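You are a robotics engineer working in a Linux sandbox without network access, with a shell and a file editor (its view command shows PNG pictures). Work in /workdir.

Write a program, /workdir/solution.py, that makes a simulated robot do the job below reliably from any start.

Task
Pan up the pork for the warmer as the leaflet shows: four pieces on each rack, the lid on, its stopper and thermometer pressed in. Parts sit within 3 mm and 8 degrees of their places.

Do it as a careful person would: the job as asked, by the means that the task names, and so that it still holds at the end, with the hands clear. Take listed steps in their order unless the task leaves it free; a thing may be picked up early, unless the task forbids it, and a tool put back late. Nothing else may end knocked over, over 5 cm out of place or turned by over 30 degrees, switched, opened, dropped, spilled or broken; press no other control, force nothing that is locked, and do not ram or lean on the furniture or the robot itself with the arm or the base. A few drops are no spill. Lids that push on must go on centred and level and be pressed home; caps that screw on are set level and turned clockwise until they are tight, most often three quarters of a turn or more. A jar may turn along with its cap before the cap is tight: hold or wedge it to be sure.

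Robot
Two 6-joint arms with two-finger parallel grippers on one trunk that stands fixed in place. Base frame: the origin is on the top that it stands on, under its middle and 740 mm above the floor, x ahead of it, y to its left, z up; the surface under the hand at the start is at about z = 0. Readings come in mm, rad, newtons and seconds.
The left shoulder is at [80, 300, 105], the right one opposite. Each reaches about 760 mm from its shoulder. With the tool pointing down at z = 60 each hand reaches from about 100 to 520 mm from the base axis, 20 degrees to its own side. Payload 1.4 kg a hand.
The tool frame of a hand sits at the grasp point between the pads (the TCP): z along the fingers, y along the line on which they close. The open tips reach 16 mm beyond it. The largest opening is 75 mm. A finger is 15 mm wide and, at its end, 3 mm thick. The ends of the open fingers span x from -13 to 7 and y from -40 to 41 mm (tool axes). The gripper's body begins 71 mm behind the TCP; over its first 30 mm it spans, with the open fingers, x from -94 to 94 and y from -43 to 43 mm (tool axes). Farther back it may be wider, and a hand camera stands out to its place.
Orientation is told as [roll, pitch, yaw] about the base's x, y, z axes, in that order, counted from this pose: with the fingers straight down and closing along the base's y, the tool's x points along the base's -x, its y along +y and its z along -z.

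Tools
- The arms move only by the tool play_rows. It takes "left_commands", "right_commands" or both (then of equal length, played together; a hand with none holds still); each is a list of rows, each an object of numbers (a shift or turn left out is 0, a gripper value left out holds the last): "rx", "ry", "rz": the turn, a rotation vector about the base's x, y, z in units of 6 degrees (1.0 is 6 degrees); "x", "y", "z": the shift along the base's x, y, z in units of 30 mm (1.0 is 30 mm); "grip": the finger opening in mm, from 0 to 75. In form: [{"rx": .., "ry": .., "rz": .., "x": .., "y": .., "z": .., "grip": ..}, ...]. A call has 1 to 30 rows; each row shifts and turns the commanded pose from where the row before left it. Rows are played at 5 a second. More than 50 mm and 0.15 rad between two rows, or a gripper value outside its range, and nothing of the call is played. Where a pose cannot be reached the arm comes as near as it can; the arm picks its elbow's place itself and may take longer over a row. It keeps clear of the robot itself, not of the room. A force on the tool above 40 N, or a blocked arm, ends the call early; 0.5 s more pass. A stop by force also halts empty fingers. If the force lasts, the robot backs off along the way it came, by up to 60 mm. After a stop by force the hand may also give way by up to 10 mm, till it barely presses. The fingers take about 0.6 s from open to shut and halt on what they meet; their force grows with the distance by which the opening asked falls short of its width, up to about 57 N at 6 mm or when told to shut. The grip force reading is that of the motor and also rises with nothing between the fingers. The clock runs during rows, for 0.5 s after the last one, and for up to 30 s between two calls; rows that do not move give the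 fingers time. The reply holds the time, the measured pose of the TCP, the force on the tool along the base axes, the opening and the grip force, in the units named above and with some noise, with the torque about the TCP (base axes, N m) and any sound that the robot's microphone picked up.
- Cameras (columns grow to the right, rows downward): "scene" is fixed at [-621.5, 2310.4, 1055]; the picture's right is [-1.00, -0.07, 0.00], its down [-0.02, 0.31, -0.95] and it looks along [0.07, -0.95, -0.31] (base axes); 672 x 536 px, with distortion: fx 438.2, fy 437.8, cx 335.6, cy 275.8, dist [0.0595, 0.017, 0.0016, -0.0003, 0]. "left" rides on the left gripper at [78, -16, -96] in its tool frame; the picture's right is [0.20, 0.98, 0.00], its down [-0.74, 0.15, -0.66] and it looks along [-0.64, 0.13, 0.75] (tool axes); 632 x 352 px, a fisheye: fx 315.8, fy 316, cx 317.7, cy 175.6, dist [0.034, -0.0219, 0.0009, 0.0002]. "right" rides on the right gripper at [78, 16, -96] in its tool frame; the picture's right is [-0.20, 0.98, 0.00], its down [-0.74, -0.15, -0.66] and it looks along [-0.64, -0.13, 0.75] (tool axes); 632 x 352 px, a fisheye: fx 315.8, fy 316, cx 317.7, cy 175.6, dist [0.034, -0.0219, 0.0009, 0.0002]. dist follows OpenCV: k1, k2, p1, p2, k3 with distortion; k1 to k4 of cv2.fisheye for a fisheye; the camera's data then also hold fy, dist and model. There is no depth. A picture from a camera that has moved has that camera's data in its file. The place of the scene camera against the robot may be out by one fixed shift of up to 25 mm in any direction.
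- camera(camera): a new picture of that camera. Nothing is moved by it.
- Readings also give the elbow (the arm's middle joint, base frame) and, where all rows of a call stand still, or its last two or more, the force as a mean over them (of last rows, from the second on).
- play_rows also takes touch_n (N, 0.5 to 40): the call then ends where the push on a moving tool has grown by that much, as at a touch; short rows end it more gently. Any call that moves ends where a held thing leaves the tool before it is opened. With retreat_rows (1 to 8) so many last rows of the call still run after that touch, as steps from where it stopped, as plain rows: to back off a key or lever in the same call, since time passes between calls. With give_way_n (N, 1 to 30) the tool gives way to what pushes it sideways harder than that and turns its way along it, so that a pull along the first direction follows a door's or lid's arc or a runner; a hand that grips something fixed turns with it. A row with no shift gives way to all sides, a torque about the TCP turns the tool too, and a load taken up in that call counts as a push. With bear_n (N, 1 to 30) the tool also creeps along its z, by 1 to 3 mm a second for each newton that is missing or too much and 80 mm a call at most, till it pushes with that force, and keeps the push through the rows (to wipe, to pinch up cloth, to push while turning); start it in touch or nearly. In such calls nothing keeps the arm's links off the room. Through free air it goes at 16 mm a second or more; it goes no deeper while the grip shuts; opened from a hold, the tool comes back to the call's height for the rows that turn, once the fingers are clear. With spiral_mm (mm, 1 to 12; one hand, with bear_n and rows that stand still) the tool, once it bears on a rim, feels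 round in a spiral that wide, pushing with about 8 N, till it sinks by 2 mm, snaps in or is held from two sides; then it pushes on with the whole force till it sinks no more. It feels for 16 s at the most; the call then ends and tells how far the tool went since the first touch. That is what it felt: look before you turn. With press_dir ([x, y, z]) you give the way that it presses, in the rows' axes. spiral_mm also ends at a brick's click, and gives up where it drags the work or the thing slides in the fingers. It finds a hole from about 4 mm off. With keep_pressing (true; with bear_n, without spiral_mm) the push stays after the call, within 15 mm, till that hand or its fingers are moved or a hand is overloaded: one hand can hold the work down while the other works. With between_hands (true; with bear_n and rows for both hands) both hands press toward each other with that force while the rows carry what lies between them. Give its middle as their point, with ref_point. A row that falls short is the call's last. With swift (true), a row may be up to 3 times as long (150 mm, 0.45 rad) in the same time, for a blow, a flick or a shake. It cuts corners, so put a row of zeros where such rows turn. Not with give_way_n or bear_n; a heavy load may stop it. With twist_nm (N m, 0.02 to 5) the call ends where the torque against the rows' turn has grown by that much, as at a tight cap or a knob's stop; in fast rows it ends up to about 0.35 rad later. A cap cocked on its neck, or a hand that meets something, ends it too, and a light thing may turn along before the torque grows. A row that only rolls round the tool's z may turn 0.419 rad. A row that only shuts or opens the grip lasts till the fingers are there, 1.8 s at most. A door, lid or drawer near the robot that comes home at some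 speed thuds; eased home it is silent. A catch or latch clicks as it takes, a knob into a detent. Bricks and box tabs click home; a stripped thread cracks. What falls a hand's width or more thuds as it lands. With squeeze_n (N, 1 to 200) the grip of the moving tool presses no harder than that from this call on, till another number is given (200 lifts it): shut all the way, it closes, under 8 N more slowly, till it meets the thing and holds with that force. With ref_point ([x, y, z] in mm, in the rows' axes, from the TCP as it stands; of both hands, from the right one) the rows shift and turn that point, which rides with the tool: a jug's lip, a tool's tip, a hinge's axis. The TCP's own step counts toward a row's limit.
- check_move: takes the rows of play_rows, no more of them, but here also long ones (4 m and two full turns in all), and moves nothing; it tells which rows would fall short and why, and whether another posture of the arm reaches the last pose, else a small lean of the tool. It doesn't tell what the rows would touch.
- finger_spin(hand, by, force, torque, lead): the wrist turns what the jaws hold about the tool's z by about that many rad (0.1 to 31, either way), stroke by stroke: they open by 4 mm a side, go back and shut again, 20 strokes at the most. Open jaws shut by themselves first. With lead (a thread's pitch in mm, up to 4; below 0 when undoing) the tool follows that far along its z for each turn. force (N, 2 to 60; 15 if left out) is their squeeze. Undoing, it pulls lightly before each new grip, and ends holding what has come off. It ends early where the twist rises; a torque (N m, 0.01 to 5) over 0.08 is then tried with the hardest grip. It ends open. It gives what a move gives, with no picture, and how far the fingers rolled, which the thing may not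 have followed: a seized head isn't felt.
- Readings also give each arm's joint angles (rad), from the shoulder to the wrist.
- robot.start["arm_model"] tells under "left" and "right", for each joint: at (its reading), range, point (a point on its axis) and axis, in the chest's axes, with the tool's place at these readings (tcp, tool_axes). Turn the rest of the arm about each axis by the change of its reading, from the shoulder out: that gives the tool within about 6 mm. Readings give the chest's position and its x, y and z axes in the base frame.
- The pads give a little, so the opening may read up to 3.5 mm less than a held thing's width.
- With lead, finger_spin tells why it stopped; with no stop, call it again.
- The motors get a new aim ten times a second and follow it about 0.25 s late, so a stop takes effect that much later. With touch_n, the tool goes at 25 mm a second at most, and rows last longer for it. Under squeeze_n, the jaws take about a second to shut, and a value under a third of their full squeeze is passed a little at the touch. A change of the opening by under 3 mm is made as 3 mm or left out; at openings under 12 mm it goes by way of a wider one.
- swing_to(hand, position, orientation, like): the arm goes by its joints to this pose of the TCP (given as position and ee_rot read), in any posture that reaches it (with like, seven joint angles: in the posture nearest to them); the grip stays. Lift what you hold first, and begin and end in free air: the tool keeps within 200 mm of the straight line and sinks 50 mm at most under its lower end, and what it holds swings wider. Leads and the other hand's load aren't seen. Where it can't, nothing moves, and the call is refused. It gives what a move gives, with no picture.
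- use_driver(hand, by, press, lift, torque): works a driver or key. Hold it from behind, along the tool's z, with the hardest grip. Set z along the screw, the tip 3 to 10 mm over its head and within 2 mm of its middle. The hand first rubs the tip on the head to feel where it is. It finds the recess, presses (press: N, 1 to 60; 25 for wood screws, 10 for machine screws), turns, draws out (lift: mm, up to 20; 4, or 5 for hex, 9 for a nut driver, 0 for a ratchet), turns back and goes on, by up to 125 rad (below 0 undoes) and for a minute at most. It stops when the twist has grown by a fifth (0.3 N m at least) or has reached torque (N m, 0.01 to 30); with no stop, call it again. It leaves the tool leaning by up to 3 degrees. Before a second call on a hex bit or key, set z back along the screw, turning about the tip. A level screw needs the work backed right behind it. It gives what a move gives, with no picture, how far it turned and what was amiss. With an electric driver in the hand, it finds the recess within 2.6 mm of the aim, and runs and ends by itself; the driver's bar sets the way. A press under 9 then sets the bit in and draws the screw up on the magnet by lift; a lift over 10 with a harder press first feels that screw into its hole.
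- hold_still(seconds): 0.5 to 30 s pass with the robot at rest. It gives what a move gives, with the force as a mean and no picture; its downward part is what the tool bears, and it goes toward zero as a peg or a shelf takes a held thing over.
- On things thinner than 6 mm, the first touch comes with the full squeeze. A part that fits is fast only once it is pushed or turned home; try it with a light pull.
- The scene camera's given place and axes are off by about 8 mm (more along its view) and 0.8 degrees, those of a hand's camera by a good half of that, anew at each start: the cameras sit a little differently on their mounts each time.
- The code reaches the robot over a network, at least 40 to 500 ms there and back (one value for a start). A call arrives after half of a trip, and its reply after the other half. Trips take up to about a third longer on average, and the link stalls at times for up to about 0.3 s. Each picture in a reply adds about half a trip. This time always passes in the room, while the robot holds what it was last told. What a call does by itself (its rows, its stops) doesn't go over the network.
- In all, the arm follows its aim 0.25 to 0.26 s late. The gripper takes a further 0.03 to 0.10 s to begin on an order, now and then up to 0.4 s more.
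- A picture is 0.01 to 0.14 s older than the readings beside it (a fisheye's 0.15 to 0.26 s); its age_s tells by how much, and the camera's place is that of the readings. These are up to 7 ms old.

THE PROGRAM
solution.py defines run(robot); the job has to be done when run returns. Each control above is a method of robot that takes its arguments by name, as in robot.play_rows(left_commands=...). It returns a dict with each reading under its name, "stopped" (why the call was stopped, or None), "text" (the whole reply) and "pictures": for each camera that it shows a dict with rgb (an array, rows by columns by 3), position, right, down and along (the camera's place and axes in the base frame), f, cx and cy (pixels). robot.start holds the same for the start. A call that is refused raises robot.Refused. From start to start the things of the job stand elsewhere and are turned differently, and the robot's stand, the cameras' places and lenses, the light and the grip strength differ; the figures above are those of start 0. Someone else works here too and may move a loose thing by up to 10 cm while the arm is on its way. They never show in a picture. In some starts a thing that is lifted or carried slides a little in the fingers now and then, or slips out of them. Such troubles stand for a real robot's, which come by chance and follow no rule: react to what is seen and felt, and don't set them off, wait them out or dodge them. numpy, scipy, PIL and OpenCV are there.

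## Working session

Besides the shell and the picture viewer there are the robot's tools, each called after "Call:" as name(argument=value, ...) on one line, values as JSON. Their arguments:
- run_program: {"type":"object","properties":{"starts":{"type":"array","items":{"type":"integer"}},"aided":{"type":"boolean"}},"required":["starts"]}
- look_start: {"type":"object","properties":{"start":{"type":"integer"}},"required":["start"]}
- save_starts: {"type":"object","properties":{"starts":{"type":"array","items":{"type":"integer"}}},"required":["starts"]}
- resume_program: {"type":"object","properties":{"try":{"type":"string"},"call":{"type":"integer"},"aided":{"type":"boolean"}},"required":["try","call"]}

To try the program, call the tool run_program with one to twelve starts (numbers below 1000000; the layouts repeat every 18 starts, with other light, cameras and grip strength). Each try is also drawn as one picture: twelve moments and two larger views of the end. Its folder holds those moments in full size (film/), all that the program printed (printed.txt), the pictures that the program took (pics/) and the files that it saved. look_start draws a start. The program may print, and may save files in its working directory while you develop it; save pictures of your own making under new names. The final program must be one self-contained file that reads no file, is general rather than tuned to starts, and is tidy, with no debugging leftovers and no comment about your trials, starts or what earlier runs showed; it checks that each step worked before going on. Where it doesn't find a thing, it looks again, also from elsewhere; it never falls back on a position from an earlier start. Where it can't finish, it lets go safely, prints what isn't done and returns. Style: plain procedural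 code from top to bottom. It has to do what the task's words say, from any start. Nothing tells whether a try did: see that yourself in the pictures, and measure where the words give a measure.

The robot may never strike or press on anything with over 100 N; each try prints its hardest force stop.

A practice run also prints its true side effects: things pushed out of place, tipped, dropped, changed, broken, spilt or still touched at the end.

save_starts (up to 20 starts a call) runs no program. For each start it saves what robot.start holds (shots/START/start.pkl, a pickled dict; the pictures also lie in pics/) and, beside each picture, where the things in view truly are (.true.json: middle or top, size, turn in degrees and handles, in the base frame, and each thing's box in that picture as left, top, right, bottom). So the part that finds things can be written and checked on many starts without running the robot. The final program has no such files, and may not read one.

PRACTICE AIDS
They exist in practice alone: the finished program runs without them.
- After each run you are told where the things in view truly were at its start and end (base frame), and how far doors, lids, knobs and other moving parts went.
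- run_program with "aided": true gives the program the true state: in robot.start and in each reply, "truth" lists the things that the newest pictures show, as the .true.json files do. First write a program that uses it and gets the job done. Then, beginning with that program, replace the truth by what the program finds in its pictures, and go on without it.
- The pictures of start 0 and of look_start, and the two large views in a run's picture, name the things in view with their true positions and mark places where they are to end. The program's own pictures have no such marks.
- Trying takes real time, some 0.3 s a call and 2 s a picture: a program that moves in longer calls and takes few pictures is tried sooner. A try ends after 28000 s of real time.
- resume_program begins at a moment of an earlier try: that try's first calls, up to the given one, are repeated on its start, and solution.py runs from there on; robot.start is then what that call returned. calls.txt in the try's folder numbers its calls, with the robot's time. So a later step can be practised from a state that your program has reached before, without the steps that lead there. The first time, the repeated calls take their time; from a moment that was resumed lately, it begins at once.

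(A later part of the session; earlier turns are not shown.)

```bash
cd /workdir; cat src/c_fit.py src/d_search.py src/e_filter.py
```

```text
# ------------------------------------------------------------------ fitting a model to a picture

NEAR = np.array([5, 5, 7, 2 * DEG, 2 * DEG, 3 * DEG])


def carry_edges(pose, edges):
    directions = edges[:, 3:12].reshape(-1, 3, 3) @ pose[:3, :3].T
    return np.hstack([carry(pose, edges[:, :3]), directions.reshape(-1, 9), edges[:, 12:]])


def edges_of(kind, pose, camera):
    """The model's edges in the table frame, with the outline that its round bodies show to this camera."""
    return carry_edges(pose, np.vstack([kind.edges] + outline(kind, (inverse(pose) @ camera)[:3, 3])))


def outline(kind, eye):
    """Edge samples round the union of the model's convex bodies, as seen from eye."""
    ahead = unit(-eye)
    across = unit(np.cross(ahead, np.eye(3)[np.argmin(np.abs(ahead))]))
    plane = np.stack([across, np.cross(ahead, across)], 1)
    rims = []
    for body in kind.bodies:
        depths = (body - eye) @ ahead / length(eye)
        flat = np.float32((body - eye) @ plane / depths[:, None])
        order = cv2.convexHull(flat, returnPoints=False)[:, 0]
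        order = np.r_[order, order[0]]
        rims.append((flat[order], depths[order]))
    parts = []
    for flat, depths in rims:
        part = strip(flat @ plane.T, kind.spacing, bright=0 if kind.channel == GREY else -1, up=ahead, channel=kind.channel)
        ends = np.r_[0, np.cumsum(length(np.diff(flat, axis=0)))]
        depth = np.interp((np.arange(len(part)) + 0.5) * ends[-1] / len(part), ends, depths)
        clear = np.ones(len(part), bool)
        for other, _ in rims:
            if other is not flat:
                clear &= [cv2.pointPolygonTest(other, point, True) < -0.3 for point in (part[:, :3] @ plane).tolist()]
        part[:, :3] = eye + (part[:, :3] - eye) * depth[:, None]
        parts.append(part[clear])
    return parts


def sample(image, pixels):
    flat = np.float32(pixels).reshape(len(pixels), -1, 2)
    return cv2.remap(image, flat, None, cv2.INTER_LINEAR, borderMode=cv2.BORDER_REPLICATE).reshape(pixels.shape[:-1])


def in_picture(view, points):
    """Which points lie in the part of the picture that the fingers leave free."""
    pixels = project(carry(inverse(view.camera), points))
    inside = np.all((pixels > 0) & (pixels < [WIDTH - 1, HEIGHT - 1]), -1)
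    columns, rows = np.moveaxis(np.where(inside[..., None], pixels, 0).round().astype(int), -1, 0)
    return inside & view.free[rows, columns]


def facing(view, edges):
    back = unit(view.camera[:3, 3] - edges[:, :3])
    return (np.sum(back * edges[:, 9:12], 1) >= 0) & (length(np.cross(back, edges[:, 3:6])) > 0.2)


def in_sight(view, edges, screens=(), backdrops=()):
    """Which edge samples face the camera, lie in the picture, are behind no screen and before no backdrop."""
    back = view.camera[:3, 3] - edges[:, :3]
    seen = facing(view, edges) & in_picture(view, edges[:, :3])
    for solids, steps in ((screens, np.r_[0, np.geomspace(4, 260, 24)]), (backdrops, -np.arange(5, 200, 12))):
        if len(solids) and seen.any():
            steps = np.minimum(steps, length(back[seen])[:, None] - 30)
            rays = edges[seen, None, :3] + steps[..., None] * unit(back[seen])[:, None]
            seen[seen] = distance_to(solids, rays, 1).min(1) > 1
    return seen


def profiles(view, edges, centre, reach):
    """How strongly each edge shows at half-pixel steps across it, and how a change of pose moves it."""
    into_camera = inverse(view.camera)
    points = edges[:, :3]
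    pixels = project(carry(into_camera, points))
    slopes = np.stack([project(carry(into_camera, points + step)) - pixels for step in np.eye(3)], 1)
    along = unit(np.einsum("ni,nij->nj", edges[:, 3:6], slopes))
    across = along[:, ::-1] * [1, -1]
    gradient = np.einsum("nij,nj->ni", slopes, across)
    offsets = np.arange(-reach, reach + 0.1, 0.5)
    is_bar = edges[:, 12] > 0
    half_width = np.where(is_bar, np.maximum(length(gradient) * edges[:, 12], 0.9), 0)
    sides = np.stack([-half_width + 0.8, -half_width - 0.8, half_width + 0.8, half_width - 0.8], 1)
    spots = (pixels[:, None, None, None] + (sides[:, :, None] + offsets)[..., None, None] * across[:, None, None, None]
             + np.array([-1.5, 0, 1.5])[:, None] * along[:, None, None, None])
    values = np.zeros(spots.shape[:3])
    for channel in np.unique(edges[:, 13]).astype(int):
        chosen = edges[:, 13] == channel
        values[chosen] = sample(view.images[channel], spots[chosen]).mean(-1)
    rise, fall = values[:, 0] - values[:, 1], values[:, 3] - values[:, 2]
    sign = np.sign(np.sum(gradient * edges[:, 6:9], 1))[:, None]
    strength = np.where(is_bar[:, None], (rise + fall) / 2 - np.abs(rise - fall) / 4,
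                        np.where(sign == 0, np.abs(rise), rise * sign))
    return strength, np.hstack([gradient, np.cross(points - centre, gradient)])


def peaks(strength):
    """Offsets in pixels and weights of the local maxima of each profile."""
    before, here, after = strength[:, :-2], strength[:, 1:-1], strength[:, 2:]
    is_peak = (here >= before) & (here > after) & (here > 0.025)
    offsets = (np.arange(here.shape[1]) - (here.shape[1] - 1) / 2) / 2
    offsets = offsets + 0.25 * (before - after) / np.minimum(before - 2 * here + after, -1e-6)
    return np.where(is_peak, offsets, 0), np.where(is_peak, np.tanh(here / 0.12), 0)


def best_guess(strength, jacobian, spread):
    """The change of pose, drawn from its spread, that puts the most samples on edges."""
    random = np.random.default_rng(0)
    root, rows = np.linalg.cholesky(spread), np.arange(len(strength))
    response = np.float32(np.pad(np.tanh(np.maximum(strength, 0) / 0.15), ((0, 0), (1, 1))))
    middle = response.shape[1] // 2
    chosen = np.zeros((1, 6))
    for size, count in ((1.1, 1500), (0.45, 60), (0.2, 50), (0.08, 40)):
        blur = max(size * middle / 16, 1)
        smooth = cv2.GaussianBlur(response, (0, 1), blur, sigmaY=0.01)
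        draws = np.vstack([chosen, (chosen + size * random.normal(size=(count, len(chosen), 6))).reshape(-1, 6)])
        columns = np.clip(np.rint(2 * draws @ (jacobian @ root).T).astype(int) + middle, 0, 2 * middle)
        scores = smooth[rows, columns].mean(1) - 0.002 * length(draws) ** 2
        chosen = draws[np.argsort(-scores)[:10]]
    return root @ chosen[0]


def fit(view, kind, expected, spread, hidden_by=(), start=None):
    """Fit a model near its expected pose, or near start; gives the pose, its spread and how well it matched.

    score is the part of the visible edges that was found beyond chance, share the part that was visible.
    """
    pose, firmness = expected if start is None else start, np.linalg.inv(spread)
    for stage, width in enumerate((0, 1.5, 1.0, 0.7)):
        edges = edges_of(kind, pose, view.camera)
        if stage < 2 or kind.bodies:
            seen = in_sight(view, edges, *hidden_by)
        if seen.sum() < 12:
            return Record(pose=expected, score=0.0, share=0.0, surprise=0.0)
        share, edges = seen.sum() / max(facing(view, edges).sum(), seen.sum()), edges[seen]
        if stage == 0:
            jacobian = profiles(view, edges, pose[:3, 3], 0)[1]
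            near = spread if start is None else np.linalg.inv(firmness + np.diag(NEAR ** -2.0))
            reach = np.ceil(min(3 * np.percentile(np.sqrt(np.sum(jacobian @ near * jacobian, 1)), 80), 30))
            if reach > 3:
                pose = nudge(pose, best_guess(*profiles(view, edges, pose[:3, 3], reach), near))
            continue
        slack = np.hypot(1, kind.roughness * FOCAL[0] / np.median(length(edges[:, :3] - view.camera[:3, 3])))
        width *= slack
        reach = np.ceil(5 * width)
        strength, jacobian = profiles(view, edges, pose[:3, 3], reach)
        offsets, weights = peaks(strength)
        so_far, step = difference(pose, expected), np.zeros(6)
        for _ in range(4):
            belief = weights * np.exp(-0.5 * ((offsets - (jacobian @ step)[:, None]) / width) ** 2)
            total = belief.sum(1)
            trust = total / (total + 0.15) / slack ** 2
            target = np.sum(belief * offsets, 1) / (total + 1e-9)
            information = firmness + jacobian.T @ (jacobian * trust[:, None])
            step = np.linalg.solve(information, jacobian.T @ (trust * target) - firmness @ so_far)
        pose = nudge(pose, step)
    chance = min(weights.sum(1).mean() * 1.25 * width / (reach - 0.5), 0.8)
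    step = difference(pose, expected)
    return Record(pose=pose, spread=np.linalg.inv(information), step=step, surprise=step @ firmness @ step,
                  score=(belief.max(1).mean() - chance) / (1 - chance), share=share, edges=edges, found=belief.max(1))


def best_twin(view, kind, pose, hidden_by):
    """Of a pose and those in which the thing looks much the same, the move to the one that matches best, and its fit."""
    moves = [np.eye(4), *kind.twins]
    fits = [fit(view, kind, pose @ move, np.diag(NEAR / 5) ** 2, hidden_by) for move in moves]
    return max(zip(moves, fits), key=lambda pair: pair[1].score * pair[1].share ** 0.1)


# ------------------------------------------------------------------ searching a picture

CELL, MARGIN = 6.0, 40
DIRECTIONS = np.arange(12) * np.pi / 12


def ground(centre, radius, z, cell):
    """A level square grid of points, indexed by x and then by y."""
    steps = np.arange(-radius, radius, cell) + cell / 2
    x, y = np.meshgrid(centre[0] + steps, centre[1] + steps, indexing="ij")
    return np.stack([x, y, np.full_like(x, z)], -1)


def edge_maps(view, channel, centre, radius, z):
    """Per direction and per cell of a level plane: how clearly a step up, a step down, a bar or any step shows."""
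    points = ground(centre, radius, z, CELL / 2)
    seen = in_picture(view, points) & (length(points - view.camera[:3, 3]) < 750)
    flat = sample(view.images[channel], project(carry(inverse(view.camera), points)))
    dx, dy, dxx, dyy, dxy = (cv2.Sobel(flat, -1, in_y, in_x, scale=0.25)
                             for in_x, in_y in ((1, 0), (0, 1), (2, 0), (0, 2), (1, 1)))
    slope, twist = np.hypot(dx, dy) + 1e-6, np.hypot(dxx - dyy, 2 * dxy) + 1e-6
    step_size = np.tanh(slope / 0.15) * seen
    bar_size = np.tanh(np.maximum(twist - dxx - dyy, 0) / 0.4) * seen
    maps = []
    for angle in np.float32(DIRECTIONS):
        cosine = (dx * np.cos(angle) + dy * np.sin(angle)) / slope
        double = ((dyy - dxx) * np.cos(2 * angle) - 2 * dxy * np.sin(2 * angle)) / twist
        layers = [size * np.maximum(1 - (1 - agreement) / fade, 0) for size, agreement, fade in
                  ((step_size, cosine, 0.1), (step_size, -cosine, 0.1), (bar_size, double, 0.4))]
        maps.append([cv2.dilate(layer, np.ones((4, 4)))[1::2, 1::2] for layer in layers])
    maps = np.array(maps)
    maps = np.concatenate([maps, maps[:, :2].max(1, keepdims=True)], 1)
    return np.int8(100 * (maps - 0.6 * maps.mean(0)))


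def template(kind, rest):
    """About a hundred edge samples that show from anywhere above a thing."""
    if kind.sketch and rest[2, 2] > 0.99:
        return np.vstack(kind.sketch) + np.eye(14)[2] * rest[2, 3]
    edges = edges_of(kind, rest, shift(z=2000))
    if kind.bodies:
        edges[len(kind.edges):, 2] = edges[len(kind.edges):, 2].mean()
    edges = edges[edges[:, 11] >= 0]
    return edges[::max(len(edges) // 110, 1)]


def search(view, kind, rest, centre, radius, count, cache):
    """The turns and level shifts of the pose rest, within radius of centre, that best explain a picture."""
    size = 2 * round(radius / CELL)
    edges = template(kind, rest)
    levels = [(kind.channel, z) for z in np.round(edges[:, 2] / 16 + 0.01) * 16]
    for channel, z in set(levels) - set(cache):
        cache[channel, z] = edge_maps(view, channel, centre, (size / 2 + MARGIN) * CELL, z)
    normals = np.cross(edges[:, 3:6], UP)
    polarity = np.sign(np.sum(normals * edges[:, 6:9], 1))
    yaws = np.arange(0, (kind.period if rest[2, 2] > 0.99 else 2 * np.pi) + 0.01, 4 * DEG)
    scores = np.zeros((len(yaws), size, size), np.int16)
    for score, yaw in zip(scores, yaws):
        cells = np.rint(carry(turn(2, yaw), edges[:, :3])[:, :2] / CELL).astype(int) + MARGIN
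        facing = np.rint((np.arctan2(normals[:, 1], normals[:, 0]) + yaw + np.pi * (polarity < 0)) * 12 / np.pi) % 24
        layers = np.where(edges[:, 12] > 0, 2, np.where(polarity == 0, 3, facing // 12))
        for (i, j), level, direction, layer in zip(cells.tolist(), levels, (facing % 12).astype(int), layers.astype(int)):
            score += cache[level][direction, layer, i:i + size, j:j + size]
    best, best_yaw, poses = scores.max(0), yaws[scores.argmax(0)], []
    while len(poses) < count and best.max() > 15 * len(edges):
        i, j = np.unravel_index(best.argmax(), best.shape)
        x, y = centre[:2] + (np.array([i, j]) - size / 2 + 0.5) * CELL
        poses.append(shift(x, y) @ turn(2, best_yaw[i, j]) @ rest)
        best[max(i - 4, 0):i + 5, max(j - 4, 0):j + 5] = 0
    return poses


# ------------------------------------------------------------------ the estimate of arms and things

# An arm's errors: joint offsets, joint give per N m, a drift that fades with posture, and its mount.
OFFSETS, GIVE, DRIFT, BASE = slice(0, 6), slice(6, 12), slice(12, 18), slice(18, 24)
USUAL_ERRORS = np.r_[np.r_[np.zeros(6), 0, 0.06, 0, 0.15, 0.75, 0, np.zeros(6)] * DEG, 2.8, 0, -1, 0, -0.87 * DEG, 0]
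ERROR_SIZES = np.r_[np.r_[0.6, 0.6, 0.7, 2.7, 1.8, 2.7, 0.001, 0.03, 0.03, 0.2, 0.25, 0.3,
                          0.1, 0.08, 0.1, 0.15, 0.15, 0.15] * DEG, 11, 4, 4, np.array([0.3, 0.55, 0.1]) * DEG]
BACKLASH = np.array([0.14, 0, 0, 0, 0.04, 0.04]) * DEG
MOUNT_SIZES = np.array([6, 5, 6, 0.5 * DEG, 0.5 * DEG, 0.5 * DEG])


def new_world(robot):
    arms = {hand: Record(hand=hand, errors=USUAL_ERRORS.copy(), slot=slice(24 * index, 24 * index + 24),
                         camera=camera_mount(hand), mount_spread=np.diag(MOUNT_SIZES ** 2), mounted=False, held=None,
                         joints=np.zeros(6), last_look=np.zeros(6), slack=np.zeros(6), failures=[])
            for index, hand in enumerate(SIDE)}
    world = Record(robot=robot, arms=arms, things=[], spread=np.diag(np.tile(ERROR_SIZES, 2) ** 2),
                   unexplored=[], random=np.random.default_rng(0))
    note(world, robot.start)
    return world


def note(world, reply):
    """Take in the readings of a reply."""
    for hand, arm in world.arms.items():
        joints = np.delete(reply[hand + "_joint angles"], 2)
        arm.slack = np.clip(arm.slack - (joints - arm.joints), -BACKLASH, BACKLASH)
        arm.joints, arm.opening = joints, reply[hand + "_grip_width"]
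        if arm.held:
            move(world, arm.held, tool_pose(arm) @ arm.held.grip)
    return reply


def riders(world, thing):
    """The things that have been put on or into this one."""
    direct = [other for other in world.things if other.place and other.place.parent is thing]
    return direct + [rider for other in direct for rider in riders(world, other)]


def move(world, thing, pose):
    """Give a thing a new pose; what it carries goes along."""
    change = pose @ inverse(thing.pose)
    for moved in [thing, *riders(world, thing)]:
        moved.pose = change @ moved.pose


def joint_errors(arm, joints, load=None):
    load = (arm.held.kind.mass if arm.held else 0.0) if load is None else load
    return arm.errors[OFFSETS] + arm.errors[DRIFT] + arm.errors[GIVE] * weight_torques(arm.hand, links(arm.hand, joints), load)


def mount_error(arm):
    return nudge(mount(arm.hand), arm.errors[BASE]) @ inverse(mount(arm.hand))


def true_links(arm, joints):
    """Where the links truly are at these joint readings."""
    return mount_error(arm) @ links(arm.hand, joints + joint_errors(arm, joints))


def tool_pose(arm):
    return true_links(arm, arm.joints + arm.slack)[6]


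def joints_for(arm, tool):
    """The joint readings at which the tool truly has this pose."""
    joints = solve_joints(arm.hand, inverse(mount_error(arm)) @ tool)
    return joints - joint_errors(arm, joints)


def turned_spread(pose, sizes):
    """The spread in table axes of errors whose sizes are given along the pose's heading."""
    axes = np.kron(np.eye(2), turn(2, heading(pose))[:3, :3])
    return axes @ np.diag(np.square(sizes)) @ axes.T


def add_thing(world, kind):
    count = len(world.spread)
    world.spread = np.pad(world.spread, (0, 6))
    world.things.append(Record(kind=kind, slot=slice(count, count + 6), pose=None, place=None, seen=False, checked=False,
                               covered=False, snapped=False, corrections=0))
    return world.things[-1]


def forget(world, thing, pose, sizes):
    """Start a thing's estimate anew at this pose."""
    thing.pose, thing.checked = pose, False
    world.spread[thing.slot] = world.spread[:, thing.slot] = 0
    world.spread[thing.slot, thing.slot] = turned_spread(pose, sizes)


def loosen(world, thing, sizes):
    world.spread[thing.slot, thing.slot] += turned_spread(thing.pose, sizes)


def solids(things):
    return [(thing.pose, thing.kind.slabs) for thing in things if thing.pose is not None]


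def blinds(world, thing):
    """The solids that may hide a thing, and those against which its outline would not show."""
    others = [other for other in world.things if other is not thing]
    return (solids(other for other in others if other.kind.opaque),
            solids(other for other in others if other.kind.channel == thing.kind.channel != GREY))


def aim(world, view):
    """Bring a view's camera pose up to date; the drift of other postures is forgotten on the way."""
    arm = view.arm
    kept = np.exp(-length(view.joints - arm.last_look) / 1.2)
    arm.last_look = view.joints
    arm.errors[DRIFT] *= kept
    index = np.arange(arm.slot.start, arm.slot.stop)[DRIFT]
    world.spread[index] *= kept
    world.spread[:, index] *= kept
    world.spread[index, index] += (1 - kept ** 2) * ERROR_SIZES[DRIFT] ** 2
    view.camera = true_links(arm, view.joints)[6] @ arm.camera


def arm_effect(world, arm, joints, point):
    """How the errors of the estimate shift and turn a point that rides with the hand."""
    frames = true_links(arm, joints)
    axes = joint_axes(arm.hand, frames)
    by_joint = np.hstack([np.cross(axes, point - frames[:6, :3, 3]), axes]).T
    by_mount = np.eye(6)
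    by_mount[:3, 3:] = np.cross(np.eye(3), point - mount(arm.hand)[:3, 3]).T
    effect = np.zeros((6, len(world.spread)))
    effect[:, arm.slot] = np.hstack([by_joint, by_joint * weight_torques(arm.hand, frames), by_joint, by_mount])
    return effect


def is_exact(kind):
    """Whether a model is so true to its thing that any view of it tells where it is."""
    return kind.roughness < 1


def fit_noise(kind, ray):
    """What a fit to one picture may be off by, for the model is not exact; most of it along the ray."""
    span = length(kind.slabs[:, 3:5] + kind.slabs[:, 6:7]).max()
    error = kind.roughness / 1.5 + length(ray) / 1500
    noise = np.diag(np.square([error] * 3 + [2 * error / span] * 2 + [error / span]))
    noise[:3, :3] += np.outer(ray, ray) * (error / span) ** 2
    return noise


def absorb(world, effect, spread, step, new_spread):
    """Kalman update: a quantity that was expected with this spread has moved by step and has new_spread."""
    gain = np.linalg.solve(spread, effect @ world.spread).T
    change = gain @ step
    world.spread -= gain @ (spread - new_spread) @ gain.T
    world.spread = (world.spread + world.spread.T) / 2
    for arm in world.arms.values():
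        arm.errors = arm.errors + change[arm.slot]
    for thing in world.things:
        if thing.pose is not None:
            thing.pose = nudge(thing.pose, change[thing.slot])


def examine(world, view, thing, start=None):
    """Fit a thing where it is expected."""
    aim(world, view)
    centre = thing.pose[:3, 3]
    effect = -arm_effect(world, view.arm, view.joints, centre)
    effect[:, thing.slot] = np.eye(6)
    spread = effect @ world.spread @ effect.T + fit_noise(thing.kind, centre - view.camera[:3, 3])
    found = fit(view, thing.kind, thing.pose, spread, blinds(world, thing), start)
    found.good = found.score > thing.kind.needed and found.share > 0.15 and found.surprise < 28
    found.effect, found.prior = effect, spread
    return found


def observe(world, view, thing, start=None):
    """Fit a thing where it is expected and, if it is there, learn from the fit."""
    found = examine(world, view, thing, start)
    if found.good:
        absorb(world, found.effect, found.prior, found.step, found.spread)
    return found


def measure_pork(world, view, thing):
    """Centre a piece between its extremes as seen from above: the pieces differ in shape but fill the same box."""
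    aim(world, view)
    grid = ground((0, 0), 64, 18, 0.5)[:, 68:-68]
    meat = sample(view.images[MEAT], project(carry(inverse(view.camera) @ thing.pose, grid))) > 0.5
    labels = cv2.connectedComponents(cv2.morphologyEx(np.uint8(meat), cv2.MORPH_OPEN, np.ones((5, 5))))[1]
    spots = grid[labels == np.bincount(labels[labels > 0], minlength=2).argmax()][:, :2]
    if len(spots) == 0:
        return False
    excess = np.abs(np.ptp(spots, axis=0) - PORK_BOX)
    effect = -arm_effect(world, view.arm, view.joints, thing.pose[:3, 3])
    effect[:, thing.slot] = np.eye(6)
    effect = thing.pose[:3, :2].T @ effect[:3]
    noise = np.diag(np.array([0.6, 0.9]) ** 2 + (excess / 3) ** 2 + (excess / 4) ** 4)
    spread = effect @ world.spread @ effect.T + noise
    absorb(world, effect, spread, (spots.min(0) + spots.max(0)) / 2, np.zeros((2, 2)))
    return True


def remember(world):
    return world.spread.copy(), [(item, vars(item).copy()) for item in [*world.arms.values(), *world.things]]


def recall(world, memory):
    world.spread = memory[0].copy()
    for item, fields in memory[1]:
        vars(item).update(fields)


# ------------------------------------------------------------------ pictures

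FINGER = np.array([(6.7, 0, 16), (6.7, 2.6, 16), (-5.5, 0, 16), (-5.5, 2.6, 16),
                   (6.7, 0, -10.4), (6.7, 7.5, -10.4), (-27, 0, -10.4), (-27, 7.5, -10.4),
                   (6.7, 2, -53.3), (6.7, 25.5, -53.3), (-64, 2, -53.3), (-64, 25.5, -53.3),
                   (6.7, 2, -72), (6.7, 25.5, -72), (-64, 2, -72), (-64, 25.5, -72)])


def free_pixels(arm):
    """The part of the picture that the gripper does not cover."""
    free = np.ones((HEIGHT, WIDTH), np.uint8)
    parts = [FINGER[rows] * [1, side, 1] + [0, side * arm.opening / 2, 0]
             for side in (1, -1) for rows in (slice(0, 8), slice(4, 16))]
    shares = np.linspace(0, 1, 5)[:, None, None, None]
    for corners in parts + [loop(45, 48, 0, -60, -38)[::7], loop(45, 48, 0, -75, -38)[::7]]:
        dense = (shares * corners + (1 - shares) * corners[:, None]).reshape(-1, 3)
        cv2.fillConvexPoly(free, cv2.convexHull(project(carry(inverse(arm.camera), dense)).astype(np.int32)), 0)
    return cv2.erode(free, np.ones((9, 9)), borderValue=0) > 0


def channels(rgb):
    """Local contrast, three cuts of a redness that is blind to grey, brass and colour cast, and a mottle without glints."""
    grey = cv2.GaussianBlur(np.float32(rgb).mean(2), (0, 0), 0.5) + 12
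    logs = np.log(cv2.GaussianBlur(np.float32(rgb), (0, 0), 0.7) + 12)
    redness = logs @ np.float32([1, -1.6, 0.6])
    redness -= np.median(redness[np.abs(redness - np.percentile(redness[::5], 30)) < 0.1])
    meat = cv2.GaussianBlur(cv2.medianBlur(4 * np.clip(redness, 0.08, 0.24), 5), (0, 0), 0.7)
    mottle = np.log(np.maximum(np.float32(rgb) @ np.float32([1, 0, -0.7]), 0) + 15)
    return [grey / cv2.GaussianBlur(grey, (0, 0), 12), meat, np.maximum(redness - 0.35, 0), np.clip(-3 * redness, 0.1, 0.7),
            cv2.GaussianBlur(mottle, (0, 0), 1.5) - cv2.GaussianBlur(mottle, (0, 0), 10)]


def take_view(world, arm):
    rgb = world.robot.camera(camera=arm.hand)["pictures"][arm.hand]["rgb"]
    view = Record(arm=arm, joints=arm.joints + arm.slack, free=free_pixels(arm), images=channels(rgb))
    aim(world, view)
    return view


def find_camera_mount(arm, view):
    """Correct the camera's place on the hand from the edges of the open fingers."""
    edges = []
    for side in (1, -1):
        corners = FINGER * [1, side, 1] + [0, side * arm.opening / 2, 0]
        far_edge = [(-5.6, side * arm.opening / 2, 15.3), (-48, side * (arm.opening / 2 + 2.2), -34.6)]
        edges += [strip(corners[[0, 1, 5, 9]], 2, bright=-side, up=(1, 0, 0)), strip(far_edge, 3, bright=side, up=(1, 0, 0))]
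    on_hand = Record(camera=arm.camera, images=view.images, free=np.indices((HEIGHT, WIDTH))[0] < 295)
    starts = [None] if arm.mounted else [shift(*arm.camera[:3, :3] @ step) for step in product((-6, 6), (-6, 6), (-20, -10, 0, 10, 20))]
    found = max((fit(on_hand, model("fingers", [], edges), np.eye(4), arm.mount_spread, start=start) for start in starts),
                key=lambda found: found.score)
    if found.score > 0.55 and found.surprise < 28:
        arm.camera, arm.mounted = inverse(found.pose) @ arm.camera, True
        arm.mount_spread = found.spread + np.diag((MOUNT_SIZES / 30) ** 2)
    return found
```

```bash
cd /workdir; cat src/f_find.py src/g_space.py src/h_move.py
```

```text
# ------------------------------------------------------------------ finding things

WANTED = [PAN, GRATE, LOW_RACK, TALL_RACK, LID, HOLDER, LEAFLET] + [PORK] * 8 + [STOPPER, THERMOMETER]
SMALL = ("pork", "stopper", "thermometer")
ON_TABLE = np.array([60, 60, 0.3, 0.1 * DEG, 0.1 * DEG, 0.5])


def supports(world, thing):
    return solids(other for other in world.things if other is not thing and other.kind in (GRATE, PAN, LID, LOW_RACK, TALL_RACK))


def doubt(world, thing, pose):
    """The sizes of the errors of a pose that a search has given; pork may lie aslant on an edge."""
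    kind = thing.kind
    if kind is PORK:
        ends = carry(pose, np.array([(x, 0, 0) for x in np.linspace(-52, 52, 9)]))
        gaps = distance_to(supports(world, thing), ends, 5)
        level = gaps.max() < 3 or (gaps.min() > 5 and abs(pose[2, 3]) < 3)
        return np.array([12, 12, 2 if level else 7, 1 * DEG, (1 if level else 12) * DEG, 12 * DEG])
    return np.array([12, 12, 5, 2 * DEG, 2 * DEG, 0.01]) if kind.name in SMALL else ON_TABLE


def middle(kind, pose):
    return carry(pose, UP[None] * (kind.slabs[:, 2] + kind.slabs[:, 5]).max() / 2)[0]


def onto_support(world, thing, pose, eye):
    """Slide a small thing along the line of sight until it stands on something."""
    if thing.kind.name not in SMALL:
        return pose
    ray = middle(thing.kind, pose) - eye
    steps = (np.arange(150, -1, -3.0) - pose[2, 3])[:, None] / ray[2] * ray
    stands = np.r_[distance_to(supports(world, thing), pose[:3, 3] + steps[:-1], 1) < 1, True]
    return shift(*steps[stands.argmax()]) @ pose


def sightings(world, view, things, centre, radius, floor=0.0):
    """Search one picture for things of these kinds; gives the fits that are worth a closer look."""
    aim(world, view)
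    cache, results = {}, []
    for thing in things:
        kind = thing.kind
        for pose in search(view, kind, shift(z=floor), centre, radius, 9 if kind is PORK else 3, cache):
            pose = onto_support(world, thing, pose, view.camera[:3, 3])
            effect = arm_effect(world, view.arm, view.joints, pose[:3, 3])
            spread = (effect @ world.spread @ effect.T + turned_spread(pose, doubt(world, thing, pose))
                      + fit_noise(kind, pose[:3, 3] - view.camera[:3, 3]))
            found = fit(view, kind, pose, spread, blinds(world, thing)[:1], pose)
            if found.score < 0.6 * kind.needed or found.surprise > 20:
                continue
            if kind.twins:
                found = best_twin(view, kind, found.pose, blinds(world, thing)[:1])[1]
            if found.score > kind.needed and found.share > 0.35:
                results.append(Record(kind=kind, view=view, rest=pose, seen=inverse(view.camera) @ found.pose,
                                      quality=found.score * np.sqrt(found.share)))
    return sorted(results, key=lambda sighting: -sighting.quality)


def headed_like(pose, like):
    return pose @ turn(2, np.pi) if pose[:3, 0] @ like[:3, 0] < 0 else pose


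def seen_pose(world, sighting):
    """Where a sighting puts its thing now."""
    aim(world, sighting.view)
    return sighting.view.camera @ sighting.seen


def adopt(world, thing, sighting):
    """Start a thing's estimate from a sighting, unless another thing is there."""
    pose = seen_pose(world, sighting)
    others = solids(other for other in world.things if other is not thing and other.kind is not HOLDER)
    if distance_to(others, middle(thing.kind, pose)[None], 0)[0] < 0:
        return False
    rest = shift(*pose[:2, 3], sighting.rest[2, 3]) @ turn(2, heading(pose))
    forget(world, thing, rest, doubt(world, thing, rest))
    return observe(world, sighting.view, thing, pose).good


def agreement(world, views, thing):
    """Fit a thing in all views, nearest first; how much more speaks for its being there than against it."""
    ordered = sorted(views, key=lambda view: length(view.camera[:3, 3] - thing.pose[:3, 3]))
    fits = [observe(world, view, thing) for view in ordered if length(view.camera[:3, 3] - thing.pose[:3, 3]) < 680]
    return sum(found.share * (1 if found.good else -1) for found in fits)


def sight_table(world, views, things):
    """Search what each view shows of the table."""
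    kinds = list({thing.kind.name: thing for thing in things}.values())
    results = []
    for view in views:
        ahead = view.camera[:3, 2] - 0.15 * view.camera[:3, 1]
        centre = view.camera[:3, 3] + ahead * min(view.camera[2, 3] / max(-ahead[2], 0.1), 500)
        results += sightings(world, view, kinds, centre, 390)
    return sorted(results, key=lambda sighting: -sighting.quality)


def calibrate(world, landmarks, candidates):
    """Learn the arms' errors from sightings of the parts that can be told from a single picture."""
    left = candidates
    for _ in range(2):
        waiting, left = left, []
        for sighting in waiting:
            thing, memory = next(thing for thing in landmarks if thing.kind is sighting.kind), remember(world)
            if not (adopt(world, thing, sighting) if thing.pose is None
                    else observe(world, sighting.view, thing, headed_like(seen_pose(world, sighting), thing.pose)).good):
                recall(world, memory)
                left.append(sighting)
    for thing in landmarks:
        thing.pose = None
    world.spread *= 4


def identify(world, views, things, candidates):
    """Give each thing the best of the sightings that the other views bear out."""
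    for thing in things:
        for sighting in [sighting for sighting in candidates if sighting.kind is thing.kind]:
            candidates.remove(sighting)
            memory = remember(world)
            if adopt(world, thing, sighting) and agreement(world, views, thing) > 0.5:
                break
            recall(world, memory)


# ------------------------------------------------------------------ free space

WALL_X = 768.0
FIXTURES = [(shift(), np.array([slab(55, 55, 55, 0, 110), slab(32, 32, 32, 0, 900)]))]
FIXTURES += [(mount(hand), np.array([slab(100, 36, 0, -105, -98), slab(40, 40, 40, -105, 35), slab(85, 85, 85, -30, 45)])) for hand in SIDE]
UPPER_ARM_BALLS = [(1, 0, 0, z, 36) for z in (60, 110, 160, 210)]
ARM_BALLS = ([(2, 0, 0, 0, 42)] + [(2, -60, 0, z, 34) for z in (45, 95, 145, 195, 245)]
             + [(3, 0, 0, 37, 36), (4, 0, 0, 0, 36), (5, 0, 0, 42, 32)])
LEVERS = np.array([400, 400, 350, 230, 190, 130])
MARGIN_ON_THE_WAY = 18.0


def hand_balls(arm, opening):
    """Balls that fill the gripper and its camera, as rows of link, x, y, z and radius."""
    balls = [(x, y, -86, 16) for x in (-9, -32, -55, -78) for y in (-27, 0, 27)] + [(25, 0, -105, 18), (55, 0, -112, 18)]
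    balls += [(*carry(arm.camera, np.array([[x, y, -12]]))[0], 13) for x in (-9, 9) for y in (-9, 9)]
    for z in (14.5, 10, 5, 0, -6, -13, -21, -30, -40, -51, -63):
        back, radius = (np.interp(-z, (-16, 10.4, 53.3), values) for values in ((-5.5, -27, -64), (1.3, 3.8, 12.7)))
        count = round((6.7 - back) / max(2 * radius, 5) + 0.5)
        balls += [(x, side * (opening / 2 + radius), z, radius) for side in (1, -1)
                  for x in np.linspace(back + radius, 6.7 - radius, count)]
    return np.insert(balls, 0, 6, axis=1)


def hull(kind):
    """Points on the edges of a thing's slabs."""
    spacing = np.clip(kind.slabs[:, 3:5].max() / 6, 8, 18)
    return np.vstack([strip(loop(half_x + corner, half_y + corner, corner, z + side * half_z, x, y), spacing)[:, :3]
                      for x, y, z, half_x, half_y, half_z, corner, _ in kind.slabs for side in (-1, 1)])


def placed_balls(frames, balls):
    balls = np.array(balls, float)
    frames = frames[..., balls[:, 0].astype(int), :3, :]
    return np.einsum("...ij,...j->...i", frames[..., :3], balls[:, 1:4]) + frames[..., 3], balls[:, 4]


def obstacles(world, skip=None):
    return FIXTURES + solids(thing for thing in world.things if thing is not skip) + world.unexplored


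def other_arm(world, arm):
    return world.arms["left" if arm.hand == "right" else "right"]


def as_solid(arm):
    balls = UPPER_ARM_BALLS + ARM_BALLS + [(6, x, 0, z, 48) for x, z in ((-55, -75), (0, -75), (65, -100), (-10, -20))]
    centres, radii = placed_balls(true_links(arm, arm.joints), balls)
    return shift(), np.array([slab(r, r, r, z - r, z + r, x, y) for (x, y, z), r in zip(centres, radii)])


def clearance(arm, joints, around, opening, load=None):
    """The gap that the arm, and the points of a load in its tool frame, leave at each of these postures."""
    balls = [ARM_BALLS, hand_balls(arm, opening)]
    if load is not None:
        balls.append(np.c_[np.full(len(load), 6), load, np.zeros(len(load))])
    gaps = []
    for batch in np.array_split(joints, len(joints) // 100 + 1):
        frames = true_links(arm, batch)
        centres, radii = placed_balls(frames, np.vstack(balls))
        gap = np.minimum(distance_to(around, centres, 62), np.minimum(centres[..., 2], WALL_X - centres[..., 0]))
        own, own_radii = placed_balls(frames, UPPER_ARM_BALLS)
        hand = slice(len(ARM_BALLS), None)
        gap[:, hand] = np.minimum(gap[:, hand], (length(centres[:, hand, None] - own[:, None]) - own_radii).min(-1))
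        gaps.append((gap - radii).min(-1))
    return np.concatenate(gaps)


def like_failures(arm, tools):
    """How much these poses of the tool resemble those in which something went wrong."""
    return sum(np.exp(-np.sum(((tools - failed)[..., :3, :] / [0.4, 0.4, 0.4, 100]) ** 2, (-2, -1))) for failed in arm.failures)


def load_of(arm):
    return carry(arm.held.grip, hull(arm.held.kind)) if arm.held else None


def route(world, arm, goal, opening):
    """Postures from the present one to goal whose straight connections are free and keep a load level."""
    around = obstacles(world, arm.held) + [as_solid(other_arm(world, arm))]
    ends, load, opening = np.array([arm.joints, goal]), load_of(arm), max(opening, arm.opening)
    end_gaps = clearance(arm, ends, around, opening, load) - 1.5

    def tilts(joints):
        return np.arccos(np.clip((links(arm.hand, joints)[:, 6] @ arm.held.grip)[:, 2, 2], -1, 1))

    def free(joints):
        needed = np.minimum((end_gaps + 0.08 * length((joints[:, None] - ends) * LEVERS)).min(1), MARGIN_ON_THE_WAY)
        level = tilts(joints) < tilts(ends).max() + leeway * arm.held.kind.sway if arm.held else True
        return level & (clearance(arm, joints, around, opening, load) > needed)

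    def connected(first, second):
        return free(np.linspace(first, second, int(length((second - first) * LEVERS) / 12) + 2)).all()

    for leeway in (1, 1, 2, 3):
        if connected(*ends):
            return ends
        shares = np.clip(world.random.uniform(-0.3, 1.3, (400, 1)), 0, 1)
        strays = world.random.normal((0, -0.2, -0.1, 0, 0, 0), 0.35, (400, 6)) * world.random.uniform(0.2, 1.3, (400, 1))
        vias = ends[0] + shares * (ends[1] - ends[0]) + strays
        vias = vias[joint_room(vias) > 0.08]
        nodes = np.vstack([ends, vias[free(vias)][:90]])
        costs, checked = length((nodes[:, None] - nodes) * LEVERS) + 80, set()
        while len(checked) < 300:
            totals, previous = dijkstra(costs, indices=1, return_predecessors=True)
            if np.isinf(totals[0]):
                break
            path = [0]
            while path[-1] != 1:
                path.append(previous[path[-1]])
            for edge in set(zip(path, path[1:])) - checked:
                checked.add(edge)
                if not connected(*nodes[list(edge)]):
                    costs[edge] = costs[edge[::-1]] = np.inf
                    break
            else:
                return nodes[path]
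    raise Setback("no free way for the " + arm.hand + " arm")


# ------------------------------------------------------------------ moves

ROW_KEYS, ROW_UNIT = ("x", "y", "z", "rx", "ry", "rz"), np.array([30, 30, 30, 6 * DEG, 6 * DEG, 6 * DEG])
PARKED = np.array([-1.3, -0.3, 1.5, 1.4, 1.57, 0.0])
STIFFNESS = np.array([80, 80, 80, 10, 10, 10])


def play(world, arm, steps, opening=None, **options):
    """Play shifts and turns of the tool and give what the robot has to tell; any stop is a setback."""
    grip, text = {} if opening is None else {"grip": float(opening)}, ""
    rows = [dict(zip(ROW_KEYS, (step / ROW_UNIT).tolist()), **grip) for step in steps]
    for first in range(0, len(rows), 30):
        reply = note(world, world.robot.play_rows(**{arm.hand + "_commands": rows[first:first + 30]}, **options))
        text += reply["text"]
        if reply["stopped"]:
            raise Setback(f"the {arm.hand} arm was stopped: {reply['stopped']}")
        if any(float(gap) > 6 for gap in re.findall(r"short by ([\d.]+) mm", text)):
            raise Setback(f"the {arm.hand} arm fell short of its goal")
    return text


def weight(arm):
    return 9.81 * arm.held.kind.mass if arm.held else 0.0


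def braced(arm, joints, push=0.0):
    """The angles to command so that the soft joints stay at these under the load and a push straight down."""
    frames = true_links(arm, joints)
    per_newton = (weight_torques(arm.hand, frames, 1 / 9.81) - weight_torques(arm.hand, frames)) / STIFFNESS
    return joints + np.multiply(push - weight(arm), per_newton)


def steps_through(arm, postures):
    tools = links(arm.hand, postures)[:, 6]
    return [difference(after, before) for before, after in zip(tools, tools[1:])]


def eased(rows):
    """Shares of a way at the ends of at least this many rows, of which the first and the last are short."""
    sizes = np.r_[0, 0.5, np.ones(max(int(np.ceil(rows)) - 1, 0)), 0.5]
    return np.cumsum(sizes) / sizes.sum()


def travel(world, arm, goal, opening=None):
    """Go to a posture by a free way."""
    if joint_room(goal) < 0:
        raise Setback(f"out of the {arm.hand} arm's reach")
    postures = braced(arm, route(world, arm, goal, opening or 0))
    pace, steps = (32, 0.1) if arm.held else (46, 0.14), []
    for start, end in zip(postures, postures[1:]):
        shares = np.linspace(0, 1, 40)
        bits = np.reshape(steps_through(arm, start + np.outer(shares, end - start)), (-1, 2, 3))
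        rows = np.r_[0, np.cumsum((length(bits) / pace).max(1))]
        steps += steps_through(arm, start + np.outer(np.interp(eased(rows[-1]) * rows[-1], rows, shares), end - start))
    play(world, arm, steps + [np.zeros(6)], opening)


def step_to(arm, tool):
    """The shift and turn to command so that the tool truly gets to this pose."""
    joints = joints_for(arm, tool) - arm.slack
    if joint_room(joints) < -0.03:
        raise Setback(f"out of the {arm.hand} arm's reach")
    return steps_through(arm, braced(arm, np.array([arm.joints, joints])))[0]


def slide(world, arm, tool, pace=15.0, **options):
    """Move the tool straight to a pose, by pace mm a row."""
    step = step_to(arm, tool)
    shares = np.diff(eased(max(length(step[:3]) / pace, length(step[3:]) / 0.06)))
    play(world, arm, np.r_[shares, 0][:, None] * step, **options)


def settle(world, arm, tool, within=0.6):
    """Take out what friction and sag have left of a move; false, and eased off again, if something is in the way."""
    lag = np.zeros(6)
    for allowed in within * np.linspace(1, 2.6, 10):
        if length(step_to(arm, tool) * [1, 1, 0.5, 40, 40, 40]) < allowed:
            break
        slide(world, arm, tool)
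        lag += step_to(arm, tool)
        if length(lag[:3]) > 11:
            play(world, arm, [-lag / 3] * 3)
            return False
    return True


def grip(world, arm, opening, squeeze=200):
    play(world, arm, [np.zeros(6)], opening, squeeze_n=squeeze)


def take_weight(world, arm):
    """Brace the arm for the thing that it has just gripped, without moving the tool."""
    play(world, arm, steps_through(arm, braced(arm, arm.joints, np.linspace(weight(arm), 0, 3)[:, None])) + [np.zeros(6)])


def press(world, arm, most):
    """Push straight down, harder and harder, and ease off again; true if something snapped home."""
    postures, snapped, done = braced(arm, arm.joints, np.arange(0, most + 1, 2)[:, None]), False, 0
    postures = postures[joint_room(postures) > 0]
    while not snapped and done + 2 < len(postures):
        snapped = "snap" in play(world, arm, steps_through(arm, postures[done:done + 3]) + [np.zeros(6)])
        done += 2
    play(world, arm, steps_through(arm, postures[done::-2]) + [np.zeros(6)])
    return snapped


def make_room(world, arm):
    """Get the other arm out of this one's way."""
    other = other_arm(world, arm)
    if length((other.joints - PARKED) * LEVERS) > 40:
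        travel(world, other, PARKED)
```

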